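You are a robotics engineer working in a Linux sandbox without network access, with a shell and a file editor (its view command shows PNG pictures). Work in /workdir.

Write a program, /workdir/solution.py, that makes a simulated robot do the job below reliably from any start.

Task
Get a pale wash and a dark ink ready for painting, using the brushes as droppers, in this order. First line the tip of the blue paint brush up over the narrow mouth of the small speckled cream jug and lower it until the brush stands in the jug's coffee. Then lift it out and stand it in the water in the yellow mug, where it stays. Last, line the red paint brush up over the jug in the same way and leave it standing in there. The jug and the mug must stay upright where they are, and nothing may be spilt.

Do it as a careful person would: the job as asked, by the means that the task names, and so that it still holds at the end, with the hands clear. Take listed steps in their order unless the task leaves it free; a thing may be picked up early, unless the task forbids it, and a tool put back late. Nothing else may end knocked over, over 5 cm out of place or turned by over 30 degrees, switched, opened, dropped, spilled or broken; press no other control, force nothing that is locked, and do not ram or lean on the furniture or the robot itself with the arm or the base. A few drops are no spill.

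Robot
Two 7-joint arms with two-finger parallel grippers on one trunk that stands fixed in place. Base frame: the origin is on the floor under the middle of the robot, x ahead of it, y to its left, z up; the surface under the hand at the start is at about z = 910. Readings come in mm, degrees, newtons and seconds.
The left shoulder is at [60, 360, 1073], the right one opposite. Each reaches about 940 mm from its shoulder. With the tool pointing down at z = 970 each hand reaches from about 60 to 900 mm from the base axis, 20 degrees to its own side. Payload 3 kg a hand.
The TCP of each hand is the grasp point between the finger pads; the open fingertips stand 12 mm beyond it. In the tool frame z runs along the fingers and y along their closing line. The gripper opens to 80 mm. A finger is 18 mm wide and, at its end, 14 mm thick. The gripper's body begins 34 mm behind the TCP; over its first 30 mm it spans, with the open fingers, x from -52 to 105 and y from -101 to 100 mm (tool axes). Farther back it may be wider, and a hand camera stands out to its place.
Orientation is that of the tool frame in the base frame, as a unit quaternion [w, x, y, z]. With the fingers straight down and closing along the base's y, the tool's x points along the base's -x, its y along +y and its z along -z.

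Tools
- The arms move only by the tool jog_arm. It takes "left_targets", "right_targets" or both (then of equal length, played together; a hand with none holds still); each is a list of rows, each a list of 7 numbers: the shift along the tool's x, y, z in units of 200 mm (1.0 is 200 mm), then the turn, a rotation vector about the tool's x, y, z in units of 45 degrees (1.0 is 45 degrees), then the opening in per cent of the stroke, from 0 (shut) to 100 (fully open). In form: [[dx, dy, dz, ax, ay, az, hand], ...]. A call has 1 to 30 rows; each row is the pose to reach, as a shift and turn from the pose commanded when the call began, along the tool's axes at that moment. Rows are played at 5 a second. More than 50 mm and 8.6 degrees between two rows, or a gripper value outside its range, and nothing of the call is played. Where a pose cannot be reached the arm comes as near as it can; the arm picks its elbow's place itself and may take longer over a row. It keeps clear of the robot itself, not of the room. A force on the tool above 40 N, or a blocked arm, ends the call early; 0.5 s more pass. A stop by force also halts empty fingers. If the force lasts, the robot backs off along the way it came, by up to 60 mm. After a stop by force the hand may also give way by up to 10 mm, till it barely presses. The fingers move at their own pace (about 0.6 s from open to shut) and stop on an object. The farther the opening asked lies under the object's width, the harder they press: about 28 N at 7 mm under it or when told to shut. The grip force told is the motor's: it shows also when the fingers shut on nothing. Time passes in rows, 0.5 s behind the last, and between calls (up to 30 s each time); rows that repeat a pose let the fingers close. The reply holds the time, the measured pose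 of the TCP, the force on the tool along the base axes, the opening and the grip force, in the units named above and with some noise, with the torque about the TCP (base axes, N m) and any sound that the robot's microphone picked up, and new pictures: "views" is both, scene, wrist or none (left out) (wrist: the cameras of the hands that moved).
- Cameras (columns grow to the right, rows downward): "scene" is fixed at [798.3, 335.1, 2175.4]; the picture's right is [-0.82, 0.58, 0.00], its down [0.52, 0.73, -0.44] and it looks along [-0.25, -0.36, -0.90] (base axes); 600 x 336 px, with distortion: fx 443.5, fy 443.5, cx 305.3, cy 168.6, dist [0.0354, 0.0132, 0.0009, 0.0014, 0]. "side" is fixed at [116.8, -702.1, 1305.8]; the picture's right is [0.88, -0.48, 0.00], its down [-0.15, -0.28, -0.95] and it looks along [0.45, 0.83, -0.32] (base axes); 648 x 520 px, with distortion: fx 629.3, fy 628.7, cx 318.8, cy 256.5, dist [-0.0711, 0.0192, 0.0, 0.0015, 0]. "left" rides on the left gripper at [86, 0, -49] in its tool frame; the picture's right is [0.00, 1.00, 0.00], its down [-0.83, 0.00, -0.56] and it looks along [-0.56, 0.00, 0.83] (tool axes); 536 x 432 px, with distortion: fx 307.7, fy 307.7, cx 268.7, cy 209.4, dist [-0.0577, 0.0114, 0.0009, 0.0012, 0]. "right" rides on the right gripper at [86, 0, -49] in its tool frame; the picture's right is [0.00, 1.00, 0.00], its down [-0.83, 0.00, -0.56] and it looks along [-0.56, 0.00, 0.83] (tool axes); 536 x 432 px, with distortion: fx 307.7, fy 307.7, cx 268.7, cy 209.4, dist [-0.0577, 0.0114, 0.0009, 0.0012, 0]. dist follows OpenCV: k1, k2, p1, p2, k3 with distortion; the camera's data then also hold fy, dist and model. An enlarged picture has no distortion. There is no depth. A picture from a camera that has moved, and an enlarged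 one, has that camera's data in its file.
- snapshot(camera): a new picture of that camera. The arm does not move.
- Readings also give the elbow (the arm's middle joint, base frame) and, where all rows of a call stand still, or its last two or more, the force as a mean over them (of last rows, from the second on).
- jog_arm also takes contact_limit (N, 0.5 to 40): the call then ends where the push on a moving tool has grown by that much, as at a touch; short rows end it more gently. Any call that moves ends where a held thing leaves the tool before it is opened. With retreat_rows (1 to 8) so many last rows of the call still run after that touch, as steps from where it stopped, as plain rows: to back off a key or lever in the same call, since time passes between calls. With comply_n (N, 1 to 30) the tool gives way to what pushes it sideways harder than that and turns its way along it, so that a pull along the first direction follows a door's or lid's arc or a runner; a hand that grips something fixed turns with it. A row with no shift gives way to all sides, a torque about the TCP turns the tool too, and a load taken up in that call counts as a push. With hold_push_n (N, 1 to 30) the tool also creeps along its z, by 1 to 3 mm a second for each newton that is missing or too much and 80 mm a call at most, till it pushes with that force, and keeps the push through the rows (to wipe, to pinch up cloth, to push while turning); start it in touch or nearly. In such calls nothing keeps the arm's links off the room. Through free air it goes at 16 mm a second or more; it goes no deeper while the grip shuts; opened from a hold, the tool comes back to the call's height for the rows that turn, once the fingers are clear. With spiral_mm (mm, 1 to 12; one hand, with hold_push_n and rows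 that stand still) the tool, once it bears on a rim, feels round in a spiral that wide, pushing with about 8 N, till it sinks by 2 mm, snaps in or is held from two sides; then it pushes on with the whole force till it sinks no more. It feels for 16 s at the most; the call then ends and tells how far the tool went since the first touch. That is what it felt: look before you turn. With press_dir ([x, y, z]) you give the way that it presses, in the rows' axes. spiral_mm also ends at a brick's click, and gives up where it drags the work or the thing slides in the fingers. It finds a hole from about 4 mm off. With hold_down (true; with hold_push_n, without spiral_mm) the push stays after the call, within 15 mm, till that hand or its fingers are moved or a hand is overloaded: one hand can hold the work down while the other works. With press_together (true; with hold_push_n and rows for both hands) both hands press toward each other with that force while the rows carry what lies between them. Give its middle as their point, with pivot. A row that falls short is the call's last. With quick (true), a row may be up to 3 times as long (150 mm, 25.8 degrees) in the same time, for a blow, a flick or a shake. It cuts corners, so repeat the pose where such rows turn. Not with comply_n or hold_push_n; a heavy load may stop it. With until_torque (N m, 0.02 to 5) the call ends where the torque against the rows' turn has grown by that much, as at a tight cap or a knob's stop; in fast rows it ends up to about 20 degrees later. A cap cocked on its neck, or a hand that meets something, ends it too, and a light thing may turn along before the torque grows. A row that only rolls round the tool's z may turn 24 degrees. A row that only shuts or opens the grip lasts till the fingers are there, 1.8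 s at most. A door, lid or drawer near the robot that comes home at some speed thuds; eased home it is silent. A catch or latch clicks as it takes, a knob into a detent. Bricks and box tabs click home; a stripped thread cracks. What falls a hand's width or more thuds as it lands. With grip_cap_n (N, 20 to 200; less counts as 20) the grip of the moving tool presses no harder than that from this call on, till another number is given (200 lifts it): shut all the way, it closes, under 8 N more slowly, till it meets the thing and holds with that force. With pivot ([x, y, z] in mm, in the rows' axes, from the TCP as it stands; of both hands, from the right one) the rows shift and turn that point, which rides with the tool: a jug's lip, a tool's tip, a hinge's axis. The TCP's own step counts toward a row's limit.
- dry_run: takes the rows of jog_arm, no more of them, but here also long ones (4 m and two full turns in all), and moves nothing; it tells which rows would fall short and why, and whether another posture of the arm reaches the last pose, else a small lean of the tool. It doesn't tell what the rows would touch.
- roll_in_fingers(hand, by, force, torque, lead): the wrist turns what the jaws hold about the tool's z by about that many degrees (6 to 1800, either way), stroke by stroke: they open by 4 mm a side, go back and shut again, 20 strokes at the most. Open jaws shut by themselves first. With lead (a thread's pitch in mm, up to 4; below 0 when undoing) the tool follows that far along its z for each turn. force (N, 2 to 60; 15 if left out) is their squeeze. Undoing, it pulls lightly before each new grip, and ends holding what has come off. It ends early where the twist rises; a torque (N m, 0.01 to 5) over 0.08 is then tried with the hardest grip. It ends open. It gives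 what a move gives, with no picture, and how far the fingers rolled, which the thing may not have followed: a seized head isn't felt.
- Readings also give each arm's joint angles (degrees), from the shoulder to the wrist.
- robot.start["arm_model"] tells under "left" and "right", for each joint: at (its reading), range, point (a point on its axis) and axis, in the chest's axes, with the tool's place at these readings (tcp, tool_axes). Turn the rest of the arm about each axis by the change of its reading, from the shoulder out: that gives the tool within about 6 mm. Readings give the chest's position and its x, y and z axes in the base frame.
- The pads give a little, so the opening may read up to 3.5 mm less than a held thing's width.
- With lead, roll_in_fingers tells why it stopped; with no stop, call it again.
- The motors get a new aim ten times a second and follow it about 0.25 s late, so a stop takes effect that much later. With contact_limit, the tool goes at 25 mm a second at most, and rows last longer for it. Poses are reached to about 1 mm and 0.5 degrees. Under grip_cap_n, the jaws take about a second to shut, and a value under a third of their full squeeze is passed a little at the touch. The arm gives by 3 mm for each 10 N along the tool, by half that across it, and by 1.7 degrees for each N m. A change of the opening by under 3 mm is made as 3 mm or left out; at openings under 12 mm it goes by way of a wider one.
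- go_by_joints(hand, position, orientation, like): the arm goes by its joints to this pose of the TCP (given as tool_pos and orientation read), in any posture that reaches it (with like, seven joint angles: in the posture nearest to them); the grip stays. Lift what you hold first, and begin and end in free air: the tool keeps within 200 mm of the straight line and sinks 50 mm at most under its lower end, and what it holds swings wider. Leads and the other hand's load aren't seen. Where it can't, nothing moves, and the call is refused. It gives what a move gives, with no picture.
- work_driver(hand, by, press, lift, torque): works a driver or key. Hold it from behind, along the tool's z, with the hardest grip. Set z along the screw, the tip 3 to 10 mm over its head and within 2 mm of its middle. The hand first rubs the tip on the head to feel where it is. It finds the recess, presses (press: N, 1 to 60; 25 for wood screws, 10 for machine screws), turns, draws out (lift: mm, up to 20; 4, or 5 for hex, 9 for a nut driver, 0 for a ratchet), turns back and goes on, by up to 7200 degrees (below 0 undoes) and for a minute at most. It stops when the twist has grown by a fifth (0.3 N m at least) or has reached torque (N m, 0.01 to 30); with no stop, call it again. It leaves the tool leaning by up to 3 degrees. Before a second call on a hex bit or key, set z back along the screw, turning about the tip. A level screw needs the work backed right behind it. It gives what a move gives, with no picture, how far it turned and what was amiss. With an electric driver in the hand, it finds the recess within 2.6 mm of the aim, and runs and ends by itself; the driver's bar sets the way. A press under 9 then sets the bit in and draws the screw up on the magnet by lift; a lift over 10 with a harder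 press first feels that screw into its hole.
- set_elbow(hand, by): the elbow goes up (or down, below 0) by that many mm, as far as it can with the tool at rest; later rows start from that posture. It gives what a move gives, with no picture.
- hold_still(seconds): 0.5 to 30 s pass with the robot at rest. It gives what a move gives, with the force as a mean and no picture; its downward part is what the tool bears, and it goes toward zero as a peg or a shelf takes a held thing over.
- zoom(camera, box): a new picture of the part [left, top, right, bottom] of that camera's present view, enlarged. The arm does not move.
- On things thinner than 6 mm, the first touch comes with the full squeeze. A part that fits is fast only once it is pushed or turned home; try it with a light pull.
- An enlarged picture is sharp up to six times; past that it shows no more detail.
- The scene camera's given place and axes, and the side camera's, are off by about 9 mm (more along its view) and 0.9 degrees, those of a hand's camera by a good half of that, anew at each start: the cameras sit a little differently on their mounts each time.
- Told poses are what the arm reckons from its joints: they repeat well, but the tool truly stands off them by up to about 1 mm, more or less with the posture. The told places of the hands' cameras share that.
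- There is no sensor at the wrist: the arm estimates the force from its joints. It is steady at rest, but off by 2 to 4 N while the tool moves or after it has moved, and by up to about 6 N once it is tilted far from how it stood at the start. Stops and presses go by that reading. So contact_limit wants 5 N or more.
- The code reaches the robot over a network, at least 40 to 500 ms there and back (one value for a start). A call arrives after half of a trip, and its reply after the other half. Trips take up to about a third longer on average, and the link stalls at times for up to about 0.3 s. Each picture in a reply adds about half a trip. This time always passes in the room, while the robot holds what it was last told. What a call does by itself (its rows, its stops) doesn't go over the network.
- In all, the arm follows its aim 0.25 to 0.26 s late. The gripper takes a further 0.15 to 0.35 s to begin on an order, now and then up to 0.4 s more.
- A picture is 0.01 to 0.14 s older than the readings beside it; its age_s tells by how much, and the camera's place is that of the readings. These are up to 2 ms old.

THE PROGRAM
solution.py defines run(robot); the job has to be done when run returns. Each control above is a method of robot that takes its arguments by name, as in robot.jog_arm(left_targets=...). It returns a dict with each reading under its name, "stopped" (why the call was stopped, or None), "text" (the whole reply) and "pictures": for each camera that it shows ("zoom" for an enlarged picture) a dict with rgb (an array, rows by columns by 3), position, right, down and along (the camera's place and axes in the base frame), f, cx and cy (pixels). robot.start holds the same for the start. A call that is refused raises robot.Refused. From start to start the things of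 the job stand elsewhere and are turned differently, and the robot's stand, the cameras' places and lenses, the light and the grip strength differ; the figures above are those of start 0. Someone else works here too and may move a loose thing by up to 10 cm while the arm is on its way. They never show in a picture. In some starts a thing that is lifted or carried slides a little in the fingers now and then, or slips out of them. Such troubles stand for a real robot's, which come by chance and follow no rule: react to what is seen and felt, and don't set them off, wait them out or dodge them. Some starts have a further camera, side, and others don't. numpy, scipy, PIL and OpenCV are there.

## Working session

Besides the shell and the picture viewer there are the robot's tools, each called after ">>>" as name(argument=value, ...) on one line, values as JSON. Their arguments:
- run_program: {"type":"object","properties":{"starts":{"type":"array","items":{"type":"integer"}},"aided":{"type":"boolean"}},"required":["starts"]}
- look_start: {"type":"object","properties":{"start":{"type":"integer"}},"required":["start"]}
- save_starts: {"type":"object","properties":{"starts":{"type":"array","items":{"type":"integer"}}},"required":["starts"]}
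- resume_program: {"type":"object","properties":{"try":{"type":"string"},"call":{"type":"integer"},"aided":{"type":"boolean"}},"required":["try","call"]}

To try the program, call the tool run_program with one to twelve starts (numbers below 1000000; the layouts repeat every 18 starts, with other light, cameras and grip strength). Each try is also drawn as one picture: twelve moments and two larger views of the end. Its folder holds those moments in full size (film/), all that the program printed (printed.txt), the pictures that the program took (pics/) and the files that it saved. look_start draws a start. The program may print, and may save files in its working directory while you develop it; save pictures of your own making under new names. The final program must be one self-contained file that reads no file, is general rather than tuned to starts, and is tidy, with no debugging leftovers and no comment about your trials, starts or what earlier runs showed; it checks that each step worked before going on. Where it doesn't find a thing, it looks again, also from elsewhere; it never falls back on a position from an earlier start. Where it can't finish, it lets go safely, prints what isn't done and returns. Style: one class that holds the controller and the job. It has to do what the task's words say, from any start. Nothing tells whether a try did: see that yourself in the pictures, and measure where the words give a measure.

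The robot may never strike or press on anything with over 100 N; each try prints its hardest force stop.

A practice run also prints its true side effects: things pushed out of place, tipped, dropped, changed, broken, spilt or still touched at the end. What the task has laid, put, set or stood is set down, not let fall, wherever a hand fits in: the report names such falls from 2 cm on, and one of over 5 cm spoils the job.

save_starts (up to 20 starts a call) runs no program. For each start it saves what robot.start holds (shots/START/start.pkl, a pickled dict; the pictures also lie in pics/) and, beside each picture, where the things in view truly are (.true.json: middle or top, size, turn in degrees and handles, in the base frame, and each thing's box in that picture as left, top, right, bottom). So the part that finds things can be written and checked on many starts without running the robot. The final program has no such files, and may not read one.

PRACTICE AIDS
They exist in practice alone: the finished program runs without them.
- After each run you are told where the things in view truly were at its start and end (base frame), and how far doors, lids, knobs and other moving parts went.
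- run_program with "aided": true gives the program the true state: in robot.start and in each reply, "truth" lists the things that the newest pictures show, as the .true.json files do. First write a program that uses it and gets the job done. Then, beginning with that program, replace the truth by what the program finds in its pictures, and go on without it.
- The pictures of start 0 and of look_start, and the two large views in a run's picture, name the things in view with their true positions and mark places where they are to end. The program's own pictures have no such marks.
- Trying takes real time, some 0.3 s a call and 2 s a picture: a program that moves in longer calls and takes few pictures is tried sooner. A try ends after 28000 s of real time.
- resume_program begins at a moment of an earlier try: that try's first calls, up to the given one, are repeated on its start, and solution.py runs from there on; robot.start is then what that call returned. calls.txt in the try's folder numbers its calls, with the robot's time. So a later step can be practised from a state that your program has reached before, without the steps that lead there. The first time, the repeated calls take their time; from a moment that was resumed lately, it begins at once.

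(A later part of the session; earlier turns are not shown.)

>>> run_program(starts=[40,41,42,43,44,45,46,47,48,49,50,51], aided=true)

```text
start 40: the program ran to its end; ended at 264 s after 138 calls; force stops 0; side effects: none; picture: runs/015_start40/film.png
truly, at the start (base frame, mm): paint brush middle [640.0, 17.0, 913.0], turned 146.0 degrees; small coffee jug middle [482.0, 53.0, 950.0], turned -96.0 degrees; mug middle [683.0, 168.0, 957.0], turned -49.0 degrees; paint brush middle [596.0, -141.0, 913.0], turned -27.0 degrees
truly, at the end (base frame, mm): paint brush middle [683.0, 201.0, 992.0], turned 46.0 degrees; small coffee jug middle [482.0, 53.0, 950.0], turned -97.0 degrees; mug middle [683.0, 168.0, 957.0], turned -49.0 degrees; paint brush middle [468.0, 83.0, 998.0], turned 136.0 degrees; kettle lid middle [886.0, 144.0, 1125.0], turned to -0.0 degrees (shut 0.0, open 82.0); tap spout middle [920.0, -536.0, 1182.0], turned to 0.0 degrees (shut 0.0, open 60.0)
truly, parts that move: kettle lid turns from 0 (shut) to 82 (open) degrees: -0 at the start, -0 to -0 on the way, -0 at the end; tap spout turns from 0 (shut) to 60 (open) degrees: 0 at the start, 0 to 0 on the way, 0 at the end; kettle switch turns from 0 (shut) to 14 (open) degrees: 0 at the start, 0 to 0 on the way, 0 at the end; top sink unit drawer slides from 0 (shut) to 475 (open) mm: 0 at the start, 0 to 0 on the way, 0 at the end; second sink unit drawer slides from 0 (shut) to 475 (open) mm: 0 at the start, 0 to 0 on the way, 0 at the end; third sink unit drawer slides from 0 (shut) to 475 (open) mm: 0 at the start, 0 to 0 on the way, 0 at the end; desk fan vanes turns from 0 (shut) to 180 (open) degrees: 0 at the start, 0 to 0 on the way, 0 at the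 end
The blue brush stands in the jug.
The blue brush stands in the mug.
The red brush stands in the jug.

start 41: the program ran to its end; ended at 290 s after 169 calls; force stops 0; side effects: none; picture: runs/015_start41/film.png
truly, at the start (base frame, mm): paint brush middle [810.0, -153.0, 913.0], turned -60.0 degrees; small coffee jug middle [517.0, -47.0, 950.0], turned 125.0 degrees; mug middle [548.0, 202.0, 957.0], turned -110.0 degrees; paint brush middle [688.0, -172.0, 913.0], turned -64.0 degrees
truly, at the end (base frame, mm): paint brush middle [532.0, 221.0, 992.0], turned 177.0 degrees; small coffee jug middle [517.0, -47.0, 950.0], turned 125.0 degrees; mug middle [548.0, 202.0, 957.0], turned -110.0 degrees; paint brush middle [505.0, -48.0, 998.0], turned 149.0 degrees; kettle lid middle [886.0, 94.0, 1125.0], turned to -0.0 degrees (shut 0.0, open 82.0)
truly, parts that move: kettle lid turns from 0 (shut) to 82 (open) degrees: -0 at the start, -0 to -0 on the way, -0 at the end; kettle switch turns from 0 (shut) to 14 (open) degrees: 0 at the start, 0 to 0 on the way, 0 at the end; top sink unit drawer slides from 0 (shut) to 475 (open) mm: 0 at the start, 0 to 0 on the way, 0 at the end; second sink unit drawer slides from 0 (shut) to 475 (open) mm: 0 at the start, 0 to 0 on the way, 0 at the end; desk fan vanes turns from 0 (shut) to 180 (open) degrees: 0 at the start, 0 to 0 on the way, 0 at the end
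Laying the blue brush down to take it anew.
The blue brush stands in the jug.
The blue brush stands in the mug.
The red brush stands in the jug.

start 42: the program ran to its end; ended at 226 s after 138 calls; force stops 0; side effects: none; picture: runs/015_start42/film.png
truly, at the start (base frame, mm): paint brush middle [520.0, 187.0, 913.0], turned 103.0 degrees; small coffee jug middle [619.0, 22.0, 950.0], turned 172.0 degrees; mug middle [681.0, 129.0, 957.0], turned 5.0 degrees; paint brush middle [565.0, -263.0, 913.0], turned 166.0 degrees; kettle lid middle [886.0, 144.0, 1125.0], turned to -0.0 degrees (shut 0.0, open 82.0); kettle switch middle [812.0, 62.0, 948.0], turned to 0.0 degrees (shut 0.0, open 14.0); kettle middle [895.0, 117.0, 1024.0], turned -70.0 degrees; kettle base middle [884.0, 147.0, 921.0], turned -70.0 degrees
truly, at the end (base frame, mm): paint brush middle [675.0, 145.0, 991.0], turned 57.0 degrees; small coffee jug middle [619.0, 22.0, 950.0], turned 172.0 degrees; mug middle [681.0, 129.0, 957.0], turned 5.0 degrees; paint brush middle [620.0, 39.0, 998.0], turned 121.0 degrees; kettle lid middle [886.0, 144.0, 1125.0], turned to -0.0 degrees (shut 0.0, open 82.0); tap spout middle [920.0, -535.0, 1182.0], turned to 0.0 degrees (shut 0.0, open 60.0)
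truly, parts that move: kettle lid turns from 0 (shut) to 82 (open) degrees: -0 at the start, -0 to -0 on the way, -0 at the end; kettle switch turns from 0 (shut) to 14 (open) degrees: 0 at the start, 0 to 0 on the way, 0 at the end; tap spout turns from 0 (shut) to 60 (open) degrees: 0 at the start, 0 to 0 on the way, 0 at the end; top sink unit drawer slides from 0 (shut) to 475 (open) mm: 0 at the start, 0 to 0 on the way, 0 at the end; desk fan vanes turns from 0 (shut) to 180 (open) degrees: 0 at the start, 0 to 0 on the way, 0 at the end
The blue brush stands in the jug.
The blue brush stands in the mug.
The red brush stands in the jug.

start 43: the program ran to its end; ended at 361 s after 201 calls; force stops 0; side effects: none; picture: runs/015_start43/film.png
truly, at the start (base frame, mm): paint brush middle [668.0, 83.0, 913.0], turned 95.0 degrees; small coffee jug middle [555.0, -63.0, 950.0], turned -106.0 degrees; mug middle [682.0, 241.0, 957.0], turned 0.0 degrees; paint brush middle [738.0, -114.0, 913.0], turned -141.0 degrees; kettle lid middle [886.0, 144.0, 1125.0], turned to -0.0 degrees (shut 0.0, open 82.0)
truly, at the end (base frame, mm): paint brush middle [668.0, 272.0, 1004.0], turned 90.0 degrees; small coffee jug middle [555.0, -63.0, 950.0], turned -106.0 degrees; mug middle [682.0, 241.0, 957.0], turned 0.0 degrees; paint brush middle [542.0, -34.0, 998.0], turned 137.0 degrees; kettle lid middle [886.0, 144.0, 1125.0], turned to -0.0 degrees (shut 0.0, open 82.0); tap spout middle [920.0, -536.0, 1182.0], turned to 0.0 degrees (shut 0.0, open 60.0)
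truly, parts that move: kettle lid turns from 0 (shut) to 82 (open) degrees: -0 at the start, -0 to -0 on the way, -0 at the end; tap spout turns from 0 (shut) to 60 (open) degrees: 0 at the start, 0 to 0 on the way, 0 at the end; kettle switch turns from 0 (shut) to 14 (open) degrees: 0 at the start, 0 to 0 on the way, 0 at the end; top sink unit drawer slides from 0 (shut) to 475 (open) mm: 0 at the start, 0 to 0 on the way, 0 at the end; second sink unit drawer slides from 0 (shut) to 475 (open) mm: 0 at the start, 0 to 0 on the way, 0 at the end; third sink unit drawer slides from 0 (shut) to 475 (open) mm: 0 at the start, 0 to 0 on the way, 0 at the end; desk fan vanes turns from 0 (shut) to 180 (open) degrees: 0 at the start, 0 to 0 on the way, 0 at the end; desk fan speed dial turns from 0 (shut) to 120 (open) degrees: 0 at the start, 0 to 0 on the way, 0 at the end
The blue brush or a vessel is not where it was.
The blue brush is not to be seen.
The blue brush is not to be seen.
The blue brush stands in the jug.
The blue brush stands in the mug.
The red brush stands in the jug.

start 44: the program ran to its end; ended at 256 s after 153 calls; force stops 0; side effects: none; picture: runs/015_start44/film.png
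truly, at the start (base frame, mm): paint brush middle [699.0, -202.0, 913.0], turned -129.0 degrees; small coffee jug middle [750.0, -11.0, 950.0], turned -99.0 degrees; mug middle [708.0, 242.0, 957.0], turned -77.0 degrees; paint brush middle [860.0, -171.0, 913.0], turned -105.0 degrees
truly, at the end (base frame, mm): paint brush middle [718.0, 277.0, 992.0], turned 46.0 degrees; small coffee jug middle [750.0, -11.0, 950.0], turned -99.0 degrees; mug middle [708.0, 242.0, 957.0], turned -77.0 degrees; paint brush middle [752.0, 28.0, 997.0], turned 99.0 degrees; kettle lid middle [936.0, 144.0, 1125.0], turned to -0.0 degrees (shut 0.0, open 82.0)
truly, parts that move: kettle lid turns from 0 (shut) to 82 (open) degrees: -0 at the start, -0 to -0 on the way, -0 at the end; kettle switch turns from 0 (shut) to 14 (open) degrees: 0 at the start, 0 to 0 on the way, 0 at the end; top sink unit drawer slides from 0 (shut) to 475 (open) mm: 0 at the start, 0 to 0 on the way, 0 at the end; tap spout turns from 0 (shut) to 60 (open) degrees: 0 at the start, 0 to 0 on the way, 0 at the end; desk fan vanes turns from 0 (shut) to 180 (open) degrees: 0 at the start, 0 to 0 on the way, 0 at the end; desk fan speed dial turns from 0 (shut) to 120 (open) degrees: 0 at the start, 0 to 0 on the way, 0 at the end; tap lever turns from 0 (shut) to 40 (open) degrees: 0 at the start, 0 to 0 on the way, 0 at the end
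The blue brush stands in the jug.
The blue brush stands in the mug.
The red brush stands in the jug.

start 45: the program ran to its end; ended at 328 s after 192 calls; force stops 0; side effects: none; picture: runs/015_start45/film.png
truly, at the start (base frame, mm): paint brush middle [695.0, 153.0, 913.0], turned 69.0 degrees; small coffee jug middle [488.0, -8.0, 950.0], turned 38.0 degrees; mug middle [575.0, 257.0, 957.0], turned -13.0 degrees; paint brush middle [695.0, -79.0, 913.0], turned -115.0 degrees; kettle lid middle [886.0, 144.0, 1125.0], turned to -0.0 degrees (shut 0.0, open 82.0); desk fan vanes middle [853.0, 542.0, 1015.0], turned to 0.0 degrees (shut 0.0, open 180.0)
truly, at the end (base frame, mm): paint brush middle [541.0, 276.0, 992.0], turned 148.0 degrees; small coffee jug middle [488.0, -8.0, 950.0], turned 38.0 degrees; mug middle [575.0, 257.0, 957.0], turned -13.0 degrees; paint brush middle [457.0, -6.0, 998.0], turned 149.0 degrees; kettle lid middle [886.0, 144.0, 1125.0], turned to -0.0 degrees (shut 0.0, open 82.0); tap spout middle [920.0, -535.0, 1182.0], turned to 0.0 degrees (shut 0.0, open 60.0)
truly, parts that move: kettle lid turns from 0 (shut) to 82 (open) degrees: -0 at the start, -0 to -0 on the way, -0 at the end; desk fan vanes turns from 0 (shut) to 180 (open) degrees: 0 at the start, 0 to 0 on the way, 0 at the end; tap spout turns from 0 (shut) to 60 (open) degrees: 0 at the start, 0 to 0 on the way, 0 at the end; kettle switch turns from 0 (shut) to 14 (open) degrees: 0 at the start, 0 to 0 on the way, 0 at the end; top sink unit drawer slides from 0 (shut) to 475 (open) mm: 0 at the start, 0 to 0 on the way, 0 at the end; second sink unit drawer slides from 0 (shut) to 475 (open) mm: 0 at the start,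 0 to 0 on the way, 0 at the end; third sink unit drawer slides from 0 (shut) to 475 (open) mm: 0 at the start, 0 to 0 on the way, 0 at the end
The blue brush or a vessel is not where it was.
Laying the blue brush down to take it anew.
The blue brush stands in the jug.
The blue brush stands in the mug.
The red brush stands in the jug.

start 46: the program ran to its end; ended at 258 s after 151 calls; force stops 0; side effects: none; picture: runs/015_start46/film.png
truly, at the start (base frame, mm): paint brush middle [771.0, 99.0, 913.0], turned 102.0 degrees; small coffee jug middle [634.0, -17.0, 950.0], turned 80.0 degrees; mug middle [587.0, 142.0, 957.0], turned -51.0 degrees; paint brush middle [533.0, -130.0, 913.0], turned 106.0 degrees
truly, at the end (base frame, mm): paint brush middle [564.0, 174.0, 992.0], turned 121.0 degrees; small coffee jug middle [635.0, -17.0, 950.0], turned 79.0 degrees; mug middle [587.0, 142.0, 957.0], turned -51.0 degrees; paint brush middle [627.0, -9.0, 998.0], turned 105.0 degrees; kettle lid middle [936.0, 144.0, 1125.0], turned to -0.0 degrees (shut 0.0, open 82.0)
truly, parts that move: kettle lid turns from 0 (shut) to 82 (open) degrees: -0 at the start, -0 to -0 on the way, -0 at the end; kettle switch turns from 0 (shut) to 14 (open) degrees: 0 at the start, 0 to 0 on the way, 0 at the end; top sink unit drawer slides from 0 (shut) to 475 (open) mm: 0 at the start, 0 to 0 on the way, 0 at the end; desk fan vanes turns from 0 (shut) to 180 (open) degrees: 0 at the start, 0 to 0 on the way, 0 at the end; second sink unit drawer slides from 0 (shut) to 475 (open) mm: 0 at the start, 0 to 0 on the way, 0 at the end
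The blue brush stands in the jug.
The blue brush stands in the mug.
The red brush stands in the jug.

start 47: the program ran to its end; ended at 268 s after 162 calls; force stops 0; side effects: none; picture: runs/015_start47/film.png
truly, at the start (base frame, mm): paint brush middle [498.0, -17.0, 913.0], turned -90.0 degrees; small coffee jug middle [666.0, -57.0, 950.0], turned 71.0 degrees; mug middle [680.0, 161.0, 957.0], turned -133.0 degrees; paint brush middle [605.0, -272.0, 913.0], turned -28.0 degrees; kettle lid middle [886.0, 94.0, 1125.0], turned to -0.0 degrees (shut 0.0, open 82.0); tap spout middle [920.0, -585.0, 1182.0], turned to 0.0 degrees (shut 0.0, open 60.0); kettle middle [895.0, 67.0, 1024.0], turned -70.0 degrees; lid middle [930.0, -160.0, 999.0], turned -100.0 degrees; kettle switch middle [812.0, 12.0, 948.0], turned to 0.0 degrees (shut 0.0, open 14.0); desk fan vanes middle [853.0, 492.0, 1015.0], turned to 0.0 degrees (shut 0.0, open 180.0); washing-up liquid middle [990.0, -260.0, 1022.0], turned -85.0 degrees; coffee jar middle [930.0, -160.0, 956.0], turned -100.0 degrees; kettle base middle [884.0, 97.0, 921.0], turned -70.0 degrees
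truly, at the end (base frame, mm): paint brush middle [707.0, 191.0, 992.0], turned 43.0 degrees; small coffee jug middle [666.0, -58.0, 950.0], turned 71.0 degrees; mug middle [680.0, 161.0, 957.0], turned -133.0 degrees; paint brush middle [655.0, -50.0, 1007.0], turned 107.0 degrees; kettle lid middle [886.0, 94.0, 1125.0], turned to -0.0 degrees (shut 0.0, open 82.0); desk fan vanes middle [853.0, 492.0, 1015.0], turned to 0.0 degrees (shut 0.0, open 180.0)
truly, parts that move: kettle lid turns from 0 (shut) to 82 (open) degrees: -0 at the start, -0 to -0 on the way, -0 at the end; tap spout turns from 0 (shut) to 60 (open) degrees: 0 at the start, 0 to 0 on the way, 0 at the end; kettle switch turns from 0 (shut) to 14 (open) degrees: 0 at the start, 0 to 0 on the way, 0 at the end; desk fan vanes turns from 0 (shut) to 180 (open) degrees: 0 at the start, 0 to 0 on the way, 0 at the end; top sink unit drawer slides from 0 (shut) to 475 (open) mm: 0 at the start, 0 to 0 on the way, 0 at the end; second sink unit drawer slides from 0 (shut) to 475 (open) mm: 0 at the start, 0 to 0 on the way, 0 at the end
The blue brush stands in the jug.
The blue brush or a vessel is not where it was.
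The blue brush stands in the mug.
The red brush stands in the jug.

start 48: the program ran to its end; ended at 261 s after 142 calls; force stops 0; side effects: none; picture: runs/015_start48/film.png
truly, at the start (base frame, mm): paint brush middle [721.0, 102.0, 913.0], turned -88.0 degrees; small coffee jug middle [543.0, -4.0, 950.0], turned -72.0 degrees; mug middle [611.0, 253.0, 957.0], turned 20.0 degrees; paint brush middle [820.0, -154.0, 913.0], turned 97.0 degrees
truly, at the end (base frame, mm): paint brush middle [582.0, 266.0, 992.0], turned 133.0 degrees; small coffee jug middle [543.0, -4.0, 950.0], turned -72.0 degrees; mug middle [611.0, 253.0, 957.0], turned 20.0 degrees; paint brush middle [548.0, 31.0, 998.0], turned 60.0 degrees; kettle lid middle [936.0, 144.0, 1125.0], turned to -0.0 degrees (shut 0.0, open 82.0)
truly, parts that move: kettle lid turns from 0 (shut) to 82 (open) degrees: -0 at the start, -0 to -0 on the way, -0 at the end; kettle switch turns from 0 (shut) to 14 (open) degrees: 0 at the start, 0 to 0 on the way, 0 at the end; top sink unit drawer slides from 0 (shut) to 475 (open) mm: 0 at the start, 0 to 0 on the way, 0 at the end; second sink unit drawer slides from 0 (shut) to 475 (open) mm: 0 at the start, 0 to 0 on the way, 0 at the end; desk fan vanes turns from 0 (shut) to 180 (open) degrees: 0 at the start, 0 to 0 on the way, 0 at the end
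The blue brush stands in the jug.
The blue brush stands in the mug.
The red brush stands in the jug.

start 49: the program ran to its end; ended at 558 s after 269 calls; force stops 0; side effects: none; picture: runs/015_start49/film.png
truly, at the start (base frame, mm): paint brush middle [621.0, -128.0, 913.0], turned -147.0 degrees; small coffee jug middle [696.0, 64.0, 950.0], turned -92.0 degrees; mug middle [659.0, 177.0, 957.0], turned -2.0 degrees; paint brush middle [821.0, -201.0, 914.0], turned -98.0 degrees; tap spout middle [920.0, -536.0, 1182.0], turned to 0.0 degrees (shut 0.0, open 60.0); kettle lid middle [886.0, 144.0, 1125.0], turned to -0.0 degrees (shut 0.0, open 82.0)
truly, at the end (base frame, mm): paint brush middle [647.0, 199.0, 992.0], turned 72.0 degrees; small coffee jug middle [696.0, 64.0, 950.0], turned -92.0 degrees; mug middle [659.0, 177.0, 957.0], turned -2.0 degrees; paint brush middle [697.0, 106.0, 996.0], turned 92.0 degrees; kettle lid middle [886.0, 144.0, 1125.0], turned to -0.0 degrees (shut 0.0, open 82.0); tap spout middle [920.0, -536.0, 1182.0], turned to 0.0 degrees (shut 0.0, open 60.0)
truly, parts that move: tap spout turns from 0 (shut) to 60 (open) degrees: 0 at the start, 0 to 0 on the way, 0 at the end; kettle lid turns from 0 (shut) to 82 (open) degrees: -0 at the start, -0 to -0 on the way, -0 at the end; kettle switch turns from 0 (shut) to 14 (open) degrees: 0 at the start, 0 to 0 on the way, 0 at the end; top sink unit drawer slides from 0 (shut) to 475 (open) mm: 0 at the start, 0 to 0 on the way, 0 at the end; desk fan vanes turns from 0 (shut) to 180 (open) degrees: 0 at the start, 0 to 0 on the way, 0 at the end; second sink unit drawer slides from 0 (shut) to 475 (open) mm: 0 at the start, 0 to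 0 on the way, 0 at the end; tap lever turns from 0 (shut) to 40 (open) degrees: 0 at the start, 0 to 0 on the way, 0 at the end
The blue brush or a vessel is not where it was.
The blue brush stands in the jug.
Laying the blue brush down to take it anew.
The blue brush has slipped out of the fingers.
The blue brush stands in the mug.
The red brush has slipped out of the fingers.
The red brush stands in the jug.

start 50: the program ran to its end; ended at 248 s after 140 calls; force stops 0; side effects: none; picture: runs/015_start50/film.png
truly, at the start (base frame, mm): paint brush middle [445.0, -157.0, 913.0], turned -90.0 degrees; small coffee jug middle [556.0, 44.0, 950.0], turned -160.0 degrees; mug middle [518.0, 205.0, 957.0], turned -75.0 degrees; paint brush middle [562.0, -188.0, 913.0], turned -104.0 degrees; kettle lid middle [836.0, 144.0, 1125.0], turned to -0.0 degrees (shut 0.0, open 82.0); kettle middle [845.0, 117.0, 1024.0], turned -70.0 degrees; kettle switch middle [762.0, 62.0, 948.0], turned to 0.0 degrees (shut 0.0, open 14.0); desk fan vanes middle [803.0, 542.0, 1015.0], turned to 0.0 degrees (shut 0.0, open 180.0); kettle base middle [834.0, 147.0, 921.0], turned -70.0 degrees
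truly, at the end (base frame, mm): paint brush middle [491.0, 221.0, 991.0], turned -177.0 degrees; small coffee jug middle [556.0, 44.0, 950.0], turned -160.0 degrees; mug middle [518.0, 205.0, 957.0], turned -75.0 degrees; paint brush middle [559.0, 69.0, 998.0], turned 119.0 degrees; kettle lid middle [836.0, 144.0, 1125.0], turned to -0.0 degrees (shut 0.0, open 82.0); tap spout middle [870.0, -536.0, 1182.0], turned to 0.0 degrees (shut 0.0, open 60.0)
truly, parts that move: kettle lid turns from 0 (shut) to 82 (open) degrees: -0 at the start, -0 to -0 on the way, -0 at the end; kettle switch turns from 0 (shut) to 14 (open) degrees: 0 at the start, 0 to 0 on the way, 0 at the end; desk fan vanes turns from 0 (shut) to 180 (open) degrees: 0 at the start, 0 to 0 on the way, 0 at the end; tap spout turns from 0 (shut) to 60 (open) degrees: 0 at the start, 0 to 0 on the way, 0 at the end; top sink unit drawer slides from 0 (shut) to 475 (open) mm: 0 at the start, 0 to 0 on the way, 0 at the end; second sink unit drawer slides from 0 (shut) to 475 (open) mm: 0 at the start, 0 to 0 on the way, 0 at the end
The blue brush stands in the jug.
The blue brush stands in the mug.
The red brush stands in the jug.

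start 51: the program ran to its end; ended at 231 s after 137 calls; force stops 0; side effects: none; picture: runs/015_start51/film.png
truly, at the start (base frame, mm): paint brush middle [829.0, -77.0, 913.0], turned 157.0 degrees; small coffee jug middle [578.0, -11.0, 950.0], turned 20.0 degrees; mug middle [716.0, 129.0, 957.0], turned 48.0 degrees; paint brush middle [615.0, -155.0, 913.0], turned -116.0 degrees; kettle lid middle [936.0, 144.0, 1125.0], turned to -0.0 degrees (shut 0.0, open 82.0); kettle switch middle [862.0, 62.0, 948.0], turned to 0.0 degrees (shut 0.0, open 14.0); kettle middle [945.0, 117.0, 1024.0], turned -70.0 degrees; kettle base middle [934.0, 147.0, 921.0], turned -70.0 degrees
truly, at the end (base frame, mm): paint brush middle [703.0, 137.0, 991.0], turned 96.0 degrees; small coffee jug middle [578.0, -11.0, 950.0], turned 20.0 degrees; mug middle [716.0, 129.0, 957.0], turned 48.0 degrees; paint brush middle [557.0, 6.0, 998.0], turned 105.0 degrees; kettle lid middle [936.0, 144.0, 1125.0], turned to -0.0 degrees (shut 0.0, open 82.0)
truly, parts that move: kettle lid turns from 0 (shut) to 82 (open) degrees: -0 at the start, -0 to -0 on the way, -0 at the end; kettle switch turns from 0 (shut) to 14 (open) degrees: 0 at the start, 0 to 0 on the way, 0 at the end; top sink unit drawer slides from 0 (shut) to 475 (open) mm: 0 at the start, 0 to 0 on the way, 0 at the end; second sink unit drawer slides from 0 (shut) to 475 (open) mm: 0 at the start, 0 to 0 on the way, 0 at the end; desk fan vanes turns from 0 (shut) to 180 (open) degrees: 0 at the start, 0 to 0 on the way, 0 at the end
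The blue brush stands in the jug.
The blue brush stands in the mug.
The red brush stands in the jug.
```

```bash
cd /workdir; ls; ls runs; ls dev; wc -l dev/p*.py solution.py
```

```text
__pycache__
dev
pics
runs
shots
solution.py
start0
summ.py
002_start1
003_start0
004_start1
004_start11
004_start13
004_start14
004_start16
004_start17
004_start2
004_start4
004_start7
004_start8
005_start0
006_start1
006_start2
006_start3
006_start4
006_start5
006_start6
007_start5
008_start3
009_start3
010_start1
010_start10
010_start11
010_start12
010_start5
010_start7
010_start8
010_start9
011_start10
011_start12
011_start13
011_start14
011_start15
011_start16
011_start17
012_start13
012_start3
013_start18
013_start19
013_start20
013_start21
013_start22
013_start23
013_start24
013_start25
013_start26
013_start27
013_start28
013_start29
014_start22
014_start30
014_start31
014_start32
014_start33
014_start34
014_start35
014_start36
014_start37
014_start38
014_start39
014_start40
015_start40
015_start41
015_start42
015_start43
015_start44
015_start45
015_start46
015_start47
015_start48
015_start49
015_start50
015_start51
build.sh
dbg.py
fake.py
kin.py
kin0.py
lay.py
lg.sh
overlay.py
p0_head.py
p1_motion.py
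p2_vision.py
p3_job.py
probe_ref.py
probe_skew.py
probe_survey.py
probe_touch.py
rl.py
t1.py
t2.py
t_dbg.py
t_fh.py
t_mv.py
t_plan.py
t_plan2.py
t_plan3.py
t_plan4.py
t_plan5.py
t_plan6.py
t_sv.py
t_vis.py
t_vp.py
    75 dev/p0_head.py
   375 dev/p1_motion.py
   311 dev/p2_vision.py
   399 dev/p3_job.py
    18 dev/probe_ref.py
    20 dev/probe_skew.py
    21 dev/probe_survey.py
    21 dev/probe_touch.py
  1225 solution.py
  2465 total
```

```bash
cd /workdir/dev; cat p0_head.py p1_motion.py
```

```text
"""Dips the blue brush in the jug, stands it in the mug, and stands the red brush in the jug.

Each of the three steps is the same: find the brush, take it, line its tip up over the
vessel while the other hand's camera watches, lower it to the bottom, ease it against the
rim, let go, and look that it stands. Lengths are in mm, angles in degrees, all in the base frame.
"""
import itertools
from types import SimpleNamespace as Record

import cv2
import numpy as np
from scipy import ndimage, optimize
from scipy.spatial.transform import Rotation

UP = np.array([0.0, 0.0, 1.0])
OTHER = {"left": "right", "right": "left"}

# The arm, stretched straight up: shoulder to elbow, elbow to wrist, wrist to TCP.
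UPPER_ARM = np.array([82.5, 0.0, 316.0])
FOREARM = np.array([-82.5, 0.0, 384.0])
HAND = np.array([-88.0, 0.0, 207.0])
JOINT_SIGNS = {"left": np.array([-1, 1, -1, 1, -1, 1, -1]), "right": np.ones(7)}
JOINT_WEIGHTS = np.array([1.0, 1.0, 1.0, 1.0, 0.7, 0.7, 0.4])
CAMERA_PLACE = np.array([86.0, 0.0, -49.0])
CAMERA_AXES = np.array([[0.0, 1.0, 0.0], [-0.8262, 0.0, -0.5634], [-0.5634, 0.0, 0.8262]]).T
FINGERTIP = 12.0
FINGER_HALF_WIDTH = 9.0
STROKE = 80.0

# Balls (x, y, z, radius) that cover the arm's links, each in its link's frame.
UPPER_ARM_BALLS = [(0, 0, 0, 125), (0, 0, 130, 75), (0, 0, 215, 70), (40, 0, 285, 75)]
FOREARM_BALLS = [(0, -50, 0, 68), (0, 50, 0, 68), (-55, 0, 55, 72), (-82, 0, 130, 65), (-82, 0, 200, 72),
                 (-82, 0, 260, 95), (-82, 0, 320, 105)]
WRIST_BALLS = [(0, 0, 0, 62), (0, -72, 0, 58), (0, 72, 0, 58), (-45, 0, 0, 56), (-88, 0, -48, 56),
               (-88, 0, -5, 54), (-88, 0, 35, 52)]
HAND_BALLS = ([(0, y, z, 24) for y in range(-80, 81, 16) for z in (-54, -67, -82)]
              + [(-38, y, z, 15) for y in (-12, 12) for z in (-54, -72)]
              + [(88, 0, -56, 23), (62, 0, -74, 12), (42, 0, -86, 12), (0, 0, -125, 50)]
              + [(x, y, -122, 28) for x in (-16, 16) for y in (-66, -44, 44, 66)])
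# One finger, from its pad outward.
FINGER_BALLS = [(0, 7, 2, 11), (0, 10, -12, 12), (0, 14, -26, 15)]

COUNTER_Z = 910.0
# Whatever travels stays this far over the counter, above any vessel that may have been moved.
SAFE_HEIGHT = 100.0
# The part of the room that is mapped, and boxes (low corner, high corner) that the arms
# stay out of: the walls, the robot's mast, and both ends of the work top.
MAP_LOW, MAP_HIGH = np.array([380.0, -440.0]), np.array([1040.0, 400.0])
MAP_CELL, MAP_HEIGHT = 6.0, 270.0
KEEP_OUT = np.array([[(1000, -2000, 0), (2000, 2000, 3000)], [(-2000, -2000, 0), (2000, -790, 3000)],
                     [(-2000, -60, 0), (40, 60, 3000)], [(690, -2000, 0), (2000, -450, 1225)],
                     [(660, 360, 0), (2000, 2000, 1170)], [(-2000, -2000, 0), (2000, 2000, 800)]], float)
# Where the left hand's camera looks from, and at what; mirrored for the right hand.
PARKING = np.array([(560, 380, 1360), (680, -20, COUNTER_Z)])
LOOKOUTS = np.array([[(780, 200, 1350), (720, -20, COUNTER_Z)], [(560, 20, 1380), (700, 60, COUNTER_Z)],
                     [(420, 210, 1320), (680, 120, COUNTER_Z)]])

# A brush, measured from its tip: where its coloured handle begins, and where it ends.
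BRUSH_NECK, BRUSH_LENGTH, BRUSH_RADIUS = 42.0, 185.0, 3.5
# A vessel: colour, outer profile (height, radius), free radius and height of the narrowest
# place inside, height of its floor, and how far its handle stands out from its axis.
VESSELS = {
    "jug": Record(colour="cream", bore=21.0, bore_height=66.0, floor=5.0, reach=64.0,
                  profile=np.array([(0, 20), (10, 25), (22, 29), (32, 30), (45, 28), (58, 24), (68, 23.5), (80, 26.0)])),
    "mug": Record(colour="yellow", bore=35.0, bore_height=95.0, floor=6.0, reach=79.0,
                  profile=np.array([(0, 37), (5, 39), (20, 39), (35, 39), (50, 39), (65, 39), (80, 39), (95, 39.0)])),
}
STEPS = [("blue", "jug"), ("blue", "mug"), ("red", "jug")]
# The fingers' opening round a brush, the widths that they read on one, and their height over the counter.
BRUSH_OPENING, BRUSH_WIDTHS, FINGER_CLEARANCE = 34.0, (1.5, 9.0), 1.6
# The gaps that a plan should keep, the best first, and how often a step is tried.
PLAN_GAPS = (18.0, 10.0, 4.0)
ATTEMPTS = 12


class BrushJob:
    """The controller of both arms and their cameras, and the job done with them."""

    def __init__(self, robot):
        self.robot = robot
        self.readings = dict(robot.start)
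        self.random = np.random.default_rng(0)
        model = robot.start["arm_model"]
        chest = np.array(robot.start["chest position"])
        self.shoulder = {side: chest + model[side]["point"][0] for side in OTHER}
        self.limits = {side: np.array(model[side]["range"]).T for side in OTHER}
        self.home = {side: self.joints(side) for side in OTHER}
        self.parked = {}
        self.opening = {side: STROKE for side in OTHER}
        self.mount_error = {side: np.zeros(6) for side in OTHER}
        self.cells = self.lattice(MAP_LOW, MAP_HIGH, MAP_CELL)
        self.clutter = np.full(self.cells.shape[:2], MAP_HEIGHT - 20.0)
        self.bare = np.zeros(self.cells.shape[:2], bool)
        self.vessels = {}
        self.brushes = {}
        self.held = None
        self.set_down = {}
        # How much chance goes into a choice between ways, so that one that failed is not simply repeated.
        self.variety = 0
        self.field = None
        self.update_field()

    # ---------------------------------------------------------------- geometry

    @staticmethod
    def unit(vector):
        vector = np.asarray(vector, float)
        return vector / np.linalg.norm(vector, axis=-1, keepdims=True)

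    @staticmethod
    def heading(degrees):
        """Level unit vectors at these angles from the base's x."""
        angle = np.radians(degrees)
        return np.stack([np.cos(angle), np.sin(angle), 0 * angle], -1)

    @staticmethod
    def turn(axis, radians):
        """Rotation matrices about the y (1) or z (2) axis."""
        cos, sin = np.cos(radians), np.sin(radians)
        matrix = np.zeros(np.shape(radians) + (3, 3))
        first, second = (axis + 1) % 3, (axis + 2) % 3
        matrix[..., axis, axis] = 1
        matrix[..., first, first] = matrix[..., second, second] = cos
        matrix[..., second, first], matrix[..., first, second] = sin, -sin
        return matrix

    @staticmethod
    def apply(matrix, vector):
        return (matrix @ np.asarray(vector, float)[..., None])[..., 0]

    @classmethod
    def frame(cls, z, x):
        """Axes with this z, and with x as near to the given one as can be."""
        z = cls.unit(z)
        y = cls.unit(np.cross(z, x))
        return np.stack(np.broadcast_arrays(np.cross(y, z), y, z), -1)

    @staticmethod
    def lattice(low, high, step):
        """A grid of points in the plane, indexed by the first and then the second coordinate."""
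        ticks = [np.arange(a, b + step / 2, step) for a, b in zip(low, high)]
        return np.stack(np.meshgrid(*ticks, indexing="ij"), -1)

    @staticmethod
    def at_height(points, z):
        return np.concatenate([points[..., :2], np.broadcast_to(z, points.shape[:-1])[..., None]], -1)

    @staticmethod
    def between(start, end, share):
        """The pose this share of the way from one pose to another."""
        twist = Rotation.from_matrix(start[1].T @ end[1]).as_rotvec()
        return (start[0] + share * (end[0] - start[0]),
                start[1] @ Rotation.from_rotvec(share * twist).as_matrix())

    @staticmethod
    def apart(first, second):
        """The distance and the angle between two poses."""
        return (np.linalg.norm(first[0] - second[0]),
                np.degrees(Rotation.from_matrix(first[1].T @ second[1]).magnitude()))

    # -------------------------------------------------------------- kinematics

    def joints(self, side):
        return np.array(self.readings[side + "_joint angles"], float)

    def pose(self, side):
        w, x, y, z = self.readings[side + "_orientation"]
        return np.array(self.readings[side + "_tool_pos"], float), Rotation.from_quat([x, y, z, w]).as_matrix()

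    def links(self, side, joints):
        """The poses of upper arm, forearm, wrist and tool."""
        angle = np.moveaxis(np.radians(joints) * JOINT_SIGNS[side], -1, 0)
        upper = self.turn(2, angle[0]) @ self.turn(1, angle[1]) @ self.turn(2, angle[2])
        fore = upper @ self.turn(1, angle[3])
        wrist = fore @ self.turn(2, angle[4]) @ self.turn(1, angle[5])
        elbow_at = self.shoulder[side] + upper @ UPPER_ARM
        wrist_at = elbow_at + fore @ FOREARM
        return [(self.shoulder[side] + 0 * elbow_at, upper), (elbow_at, fore), (wrist_at, wrist),
                (wrist_at + wrist @ HAND, wrist @ self.turn(2, angle[6]))]

    def postures(self, side, places, axes, step=8.0):
        """All postures for these tool poses, sampled along the last joint, and the pose of each."""
        low, high = self.limits[side]
        last = np.radians(np.arange(low[6] + step / 2, high[6], step)) * JOINT_SIGNS[side][6]
        index = np.repeat(np.arange(len(places)), len(last))
        last = np.tile(last, len(places))
        wrist = axes[index] @ self.turn(2, -last)
        span = places[index] - wrist @ HAND - self.shoulder[side]
        first, second = np.linalg.norm(UPPER_ARM), np.linalg.norm(FOREARM)
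        straight = np.arctan2(UPPER_ARM[0], UPPER_ARM[2]) - np.arctan2(FOREARM[0], FOREARM[2])
        with np.errstate(invalid="ignore"):
            bend = straight + np.arccos(((span ** 2).sum(-1) - first ** 2 - second ** 2) / (2 * first * second))
            in_fore = self.turn(1, -bend) @ UPPER_ARM + FOREARM
            in_wrist = np.einsum("nij,ni->nj", wrist, span)
            roll = np.arcsin(-in_wrist[:, 1] / in_fore[:, 0])
        index, last, wrist, bend, in_fore, in_wrist, roll = (
            array[np.isfinite(roll)] for array in (index, last, wrist, bend, in_fore, in_wrist, roll))
        found = []
        for twist in (roll, np.pi - roll):
            pitch = (np.arctan2(in_fore[:, 0] * np.cos(twist), in_fore[:, 2])
                     - np.arctan2(in_wrist[:, 0], in_wrist[:, 2]))
            upper = wrist @ self.turn(1, -pitch) @ self.turn(2, -twist) @ self.turn(1, -bend)
            for sign in (1, -1):
                found.append(np.stack([np.arctan2(sign * upper[:, 1, 2], sign * upper[:, 0, 2]),
                                       sign * np.arccos(np.clip(upper[:, 2, 2], -1, 1)),
                                       np.arctan2(sign * upper[:, 2, 1], -sign * upper[:, 2, 0]),
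                                       bend, twist, pitch, last], -1))
        middle = (low + high) / 2
        joints = (np.degrees(np.concatenate(found)) * JOINT_SIGNS[side] - middle + 180) % 360 - 180 + middle
        usable = self.slack(side, joints) > 3
        return joints[usable], np.tile(index, 4)[usable]

    def slack(self, side, joints):
        """How far the nearest joint is from its end, from a straight elbow or from a folded wrist."""
        low, high = self.limits[side]
        room = np.minimum(joints - low, high - joints).min(-1)
        return np.minimum.reduce([room, joints[..., 3] - 36, 160 - joints[..., 3], joints[..., 5] + 10, 160 - joints[..., 5]])

    def strain(self, side, joints):
        """A cost for postures that are near their limits, far from the usual one or low in the elbow."""
        elbow = self.links(side, joints)[1][0] - self.shoulder[side]
        return (np.maximum(0, 25 - self.slack(side, joints)) ** 2 / 150
                + np.linalg.norm((joints - self.home[side]) * JOINT_WEIGHTS, axis=-1) / 100
                + np.maximum(0, 120 - elbow[..., 2]) / 100)

    def follow(self, side, joints, poses):
        """The postures passed on straight lines through these poses, or None if the arm can't."""
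        path = [joints]
        for goal in poses:
            start = self.links(side, joints)[3]
            distance, angle = self.apart(start, goal)
            count = int(max(distance / 20, angle / 5)) + 1
            for share in np.arange(1, count + 1) / count:
                place, axes = self.between(start, goal, share)
                for _ in range(3):
                    places, frames = self.links(side, joints + np.vstack([np.zeros(7), 0.1 * np.eye(7)]))[3]
                    error = np.c_[place - places, 300 * Rotation.from_matrix(axes @ frames.swapaxes(1, 2)).as_rotvec()]
                    jacobian = (error[0] - error[1:]).T / 0.1
                    joints = joints + jacobian.T @ np.linalg.solve(jacobian @ jacobian.T + 0.01 * np.eye(6), error[0])
                if np.linalg.norm(error[0]) > 1.5 or np.abs(joints - path[-1]).max() > 20 or self.slack(side, joints) < 1:
                    return None
                path.append(joints)

    # --------------------------------------------------------------- clearance

    @staticmethod
    def placed(balls, place, axes):
        """Balls given in a frame, moved to the base frame."""
        balls = np.asarray(balls, float)
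        centres = balls[:, :3] @ np.swapaxes(axes, -1, -2) + place[..., None, :]
        return np.concatenate([centres, np.broadcast_to(balls[:, 3:], centres.shape[:-1] + (1,))], -1)

    @staticmethod
    def finger_balls(opening):
        return [(x, sign * (y + opening / 2), z, radius) for x, y, z, radius in FINGER_BALLS for sign in (1, -1)]

    @staticmethod
    def brush_points(brush, start=0.0, count=16):
        return brush.tip + np.linspace(start, BRUSH_LENGTH, count)[:, None] * brush.axis

    def balls(self, side, joints, opening=None, with_brush=False):
        """Balls that cover an arm in these postures."""
        tool = HAND_BALLS + self.finger_balls(self.opening[side] if opening is None else opening)
        if with_brush and self.held and self.held.side == side:
            tool = tool + [(*point, 6) for point in self.brush_points(self.held)]
        parts = (UPPER_ARM_BALLS, FOREARM_BALLS, WRIST_BALLS, tool)
        return np.concatenate([self.placed(part, *link) for part, link in zip(parts, self.links(side, joints))], -2)

    def update_field(self, without=None):
        """Works out the distance from each place over the counter to the nearest thing on it."""
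        heights = self.clutter.copy()

        def raise_post(centre, radius, top):
            near = np.linalg.norm(self.cells - centre[:2], axis=-1) <= radius
            heights[near] = np.maximum(heights[near], top)

        for name, vessel in self.vessels.items():
            shape = VESSELS[name]
            raise_post(vessel.centre, shape.profile[:, 1].max() if vessel.mapped else shape.reach, shape.profile[-1, 0])
        for colour, brush in self.brushes.items():
            if colour != without:
                for point in self.brush_points(brush, count=40):
                    raise_post(point, 6.0, point[2] + BRUSH_RADIUS - COUNTER_Z)
        levels = np.arange(0, MAP_HEIGHT + 150, MAP_CELL)
        free = (levels >= heights[..., None] + MAP_CELL / 2) | (heights[..., None] <= 0)
        self.field = ndimage.distance_transform_edt(free, sampling=MAP_CELL).astype(np.float32) - MAP_CELL / 3

    def room_gap(self, balls):
        """The least gap between these balls and the things on the counter or the bounds of the room."""
        centres, radii = balls[..., :3], balls[..., 3]
        index = (centres - [*MAP_LOW, COUNTER_Z]) / MAP_CELL
        inside = np.clip(index, 0, np.array(self.field.shape) - 1)
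        gap = ndimage.map_coordinates(self.field, inside.reshape(-1, 3).T, order=1).reshape(radii.shape)
        gap = np.hypot(np.maximum(gap, 0), np.linalg.norm(index - inside, axis=-1) * MAP_CELL)
        for low, high in KEEP_OUT:
            gap = np.minimum(gap, np.linalg.norm(centres - np.clip(centres, low, high), axis=-1))
        return (gap - radii).min(-1)

    def counter_gap(self, balls):
        before = np.maximum(MAP_LOW[0] - balls[..., 0], 0)
        return (np.hypot(before, np.maximum(balls[..., 2] - COUNTER_Z, 0)) - balls[..., 3]).min(-1)

    def self_gap(self, side, balls):
        """The gap between an arm's wrist and hand and the column that it stands on."""
        balls = balls[..., len(UPPER_ARM_BALLS) + len(FOREARM_BALLS):, :]
        offset = balls[..., :3] - self.shoulder[side]
        offset[..., 2] = np.maximum(offset[..., 2] - 100, 0)
        return (np.linalg.norm(offset, axis=-1) - balls[..., 3]).min(-1) - 130

    @staticmethod
    def ball_gap(balls, others):
        """The least gap between these balls and one set of others."""
        centres = balls[..., :3]
        squares = (centres ** 2).sum(-1)[..., None] + (others[:, :3] ** 2).sum(-1) - 2 * centres @ others[:, :3].T
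        return (np.sqrt(np.maximum(squares, 0)) - others[:, 3] - balls[..., 3:]).min((-1, -2))

    def free_gap(self, side, joints):
        """The least gap all round an arm that moves through the air, with what it holds."""
        balls = self.balls(side, joints, with_brush=True)
        other = self.balls(OTHER[side], self.joints(OTHER[side]), with_brush=True)
        return np.minimum.reduce([self.room_gap(balls), self.counter_gap(balls) - SAFE_HEIGHT,
                                  self.self_gap(side, balls), self.ball_gap(balls, other) - 10])

    def work_gap(self, side, joints, opening):
        """The least gap round an arm at work, whose fingers may come down to the counter."""
        balls = self.balls(side, joints, opening)
        other = self.balls(OTHER[side], self.joints(OTHER[side]))
        return np.minimum.reduce([self.room_gap(balls), self.self_gap(side, balls), self.ball_gap(balls, other) - 10,
                                  2 * self.counter_gap(balls[..., :-2 * len(FINGER_BALLS), :])])

    # ------------------------------------------------------------------ motion

    def call(self, control, **arguments):
        reply = getattr(self.robot, control)(**arguments)
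        self.readings.update(reply)
        return reply

    def slide(self, side, poses, speed=100.0, contact_limit=None):
        """Moves the tool on straight lines through these poses. Tells whether it got there."""
        origin = start = self.pose(side)
        rows = []
        for goal in poses:
            distance, angle = self.apart(start, goal)
            count = min(int(max(distance, 4 * angle) / (speed / 5)) + 1, 30 // len(poses))
            for share in np.arange(1, count + 1) / count:
                place, axes = self.between(start, goal, share)
                twist = Rotation.from_matrix(origin[1].T @ axes).as_rotvec(degrees=True)
                rows.append([*(origin[1].T @ (place - origin[0]) / 200).tolist(), *(twist / 45).tolist(),
                             100 * self.opening[side] / STROKE])
            start = goal
        options = {"contact_limit": contact_limit} if contact_limit else {}
        reply = self.call("jog_arm", **{side + "_targets": rows}, views="none", **options)
        distance, angle = self.apart(self.pose(side), poses[-1])
        return not reply["stopped"] and distance < 4 and angle < 3

    def grip(self, side, opening):
        """Opens or shuts the fingers, and gives the width at which they came to rest."""
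        self.opening[side] = opening
        row = [0.0] * 6 + [100 * opening / STROKE]
        self.call("jog_arm", **{side + "_targets": [row] * 4}, views="none")
        return self.readings[side + "_gripper_width"]

    def route(self, side, goal):
        """Postures that lead from the present one to this one through free air, or None."""
        ends = np.array([self.joints(side), goal])
        end_gaps, end_places = self.free_gap(side, ends), self.links(side, ends)[3][0]

        def passable(first, second):
            path = np.linspace(first, second, int(np.abs(second - first).max() / 3) + 2)
            from_ends = np.linalg.norm(self.links(side, path)[3][0][:, None] - end_places, axis=-1)
            return (self.free_gap(side, path) >= np.minimum(25, (end_gaps - 3 + 0.1 * from_ends).min(1))).all()

        def nearest(tree, joints):
            return min(tree, key=lambda branch: np.linalg.norm((branch[-1] - joints) * JOINT_WEIGHTS))

        def shortened(stops):
            if len(stops) == 1:
                return []
            last = next(k for k in range(len(stops) - 1, 0, -1) if k == 1 or passable(stops[0], stops[k]))
            return [stops[last]] + shortened(stops[last:])

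        if passable(*ends):
            return [goal]
        # Two trees of postures grow toward each other, first straight up and then ever more widely.
        trees = [[[end]] for end in ends]
        for count in range(900):
            tree, opposite = trees[count % 2], trees[1 - count % 2]
            if count < 6:
                place, axes = self.links(side, tree[-1][-1])[3]
                path = self.follow(side, tree[-1][-1], [(place + 50 * UP, axes)])
                wish = tree[-1][-1] if path is None else path[-1]
            else:
                wish = ends[0] + self.random.uniform() * (goal - ends[0]) + self.random.normal(0, 8 + count / 15, 7)
            branch = nearest(tree, wish)
            step = branch[-1] + (wish - branch[-1]) * 35 / max(np.linalg.norm(wish - branch[-1]), 35)
            if self.slack(side, step) > 3 and passable(branch[-1], step):
                tree.append(branch + [step])
                meeting = nearest(opposite, step)
                if passable(step, meeting[-1]):
                    return shortened((tree[-1] + meeting[::-1])[::-1 if count % 2 else 1])
        return None

    def swing(self, side, goal):
        """Takes an arm straight to a posture, in halves where the way bends or is refused. Tells whether it got there."""
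        start = self.joints(side)
        length = np.abs(goal - start).max()
        if length < 0.5:
            return True
        places, axes = self.links(side, np.array([start, (start + goal) / 2, goal]))[3]
        if np.linalg.norm(places[1] - (places[0] + places[2]) / 2) < 45:
            try:
                return not self.call("go_by_joints", hand=side, position=places[2].tolist(), like=goal.tolist(),
                                     orientation=np.roll(Rotation.from_matrix(axes[2]).as_quat(), 1).tolist())["stopped"]
            except self.robot.Refused:
                if length < 16:
                    return self.slide(side, [(places[2], axes[2])])
        return (self.swing(side, (start + goal) / 2) and np.abs(goal - self.joints(side)).max() < 0.9 * length
                and self.swing(side, goal))

    def travel(self, side, goal):
        """Takes an arm to a posture through free air. Tells whether it got there."""
        stops = self.route(side, goal)
        return stops is not None and all(self.swing(side, stop) for stop in stops)

    def ranked(self, side, start, places, axes, costs, least_gap, opening):
        """Yields (pose index, posture, cost) for postures that keep clear of the room, cheapest from the start first."""
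        roomy = np.flatnonzero(self.room_gap(self.placed(HAND_BALLS + self.finger_balls(opening), places, axes)) >= least_gap)
        joints, index = self.postures(side, places[roomy], axes[roomy])
        total = (costs[roomy[index]] + self.strain(side, joints)
                 + np.linalg.norm((joints - start) * JOINT_WEIGHTS, axis=-1) / 120)
        order = np.argsort(total)[:8000]
        for first in range(0, len(order), 200):
            batch = order[first:first + 200]
            for choice in batch[self.work_gap(side, joints[batch], opening) >= least_gap]:
                yield roomy[index[choice]], joints[choice], total[choice]

    def aim(self, side, places, target, costs, keep_from=()):
        """Takes a hand's camera to the best of these places and points it at the target."""
        rolls = self.heading(np.arange(0, 360, 30))
        along = np.repeat(self.unit(target - places), len(rolls), 0)
        axes = self.frame(along, np.tile(rolls, (len(places), 1))) @ CAMERA_AXES.T
        tool_places = np.repeat(places, len(rolls), 0) - axes @ CAMERA_PLACE
        other = OTHER[side]
        others = self.balls(other, np.array([self.joints(other), *keep_from]), STROKE, with_brush=True).reshape(-1, 4)
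        ranked = self.ranked(side, self.joints(side), tool_places, axes, np.repeat(costs, len(rolls)), 30, STROKE)
        fit = (joints for _, joints, _ in ranked
               if self.free_gap(side, joints) > 20 and self.ball_gap(self.balls(side, joints), others) > 40)
        return any(self.travel(side, joints) for joints in itertools.islice(fit, 0, 12, 4))
```

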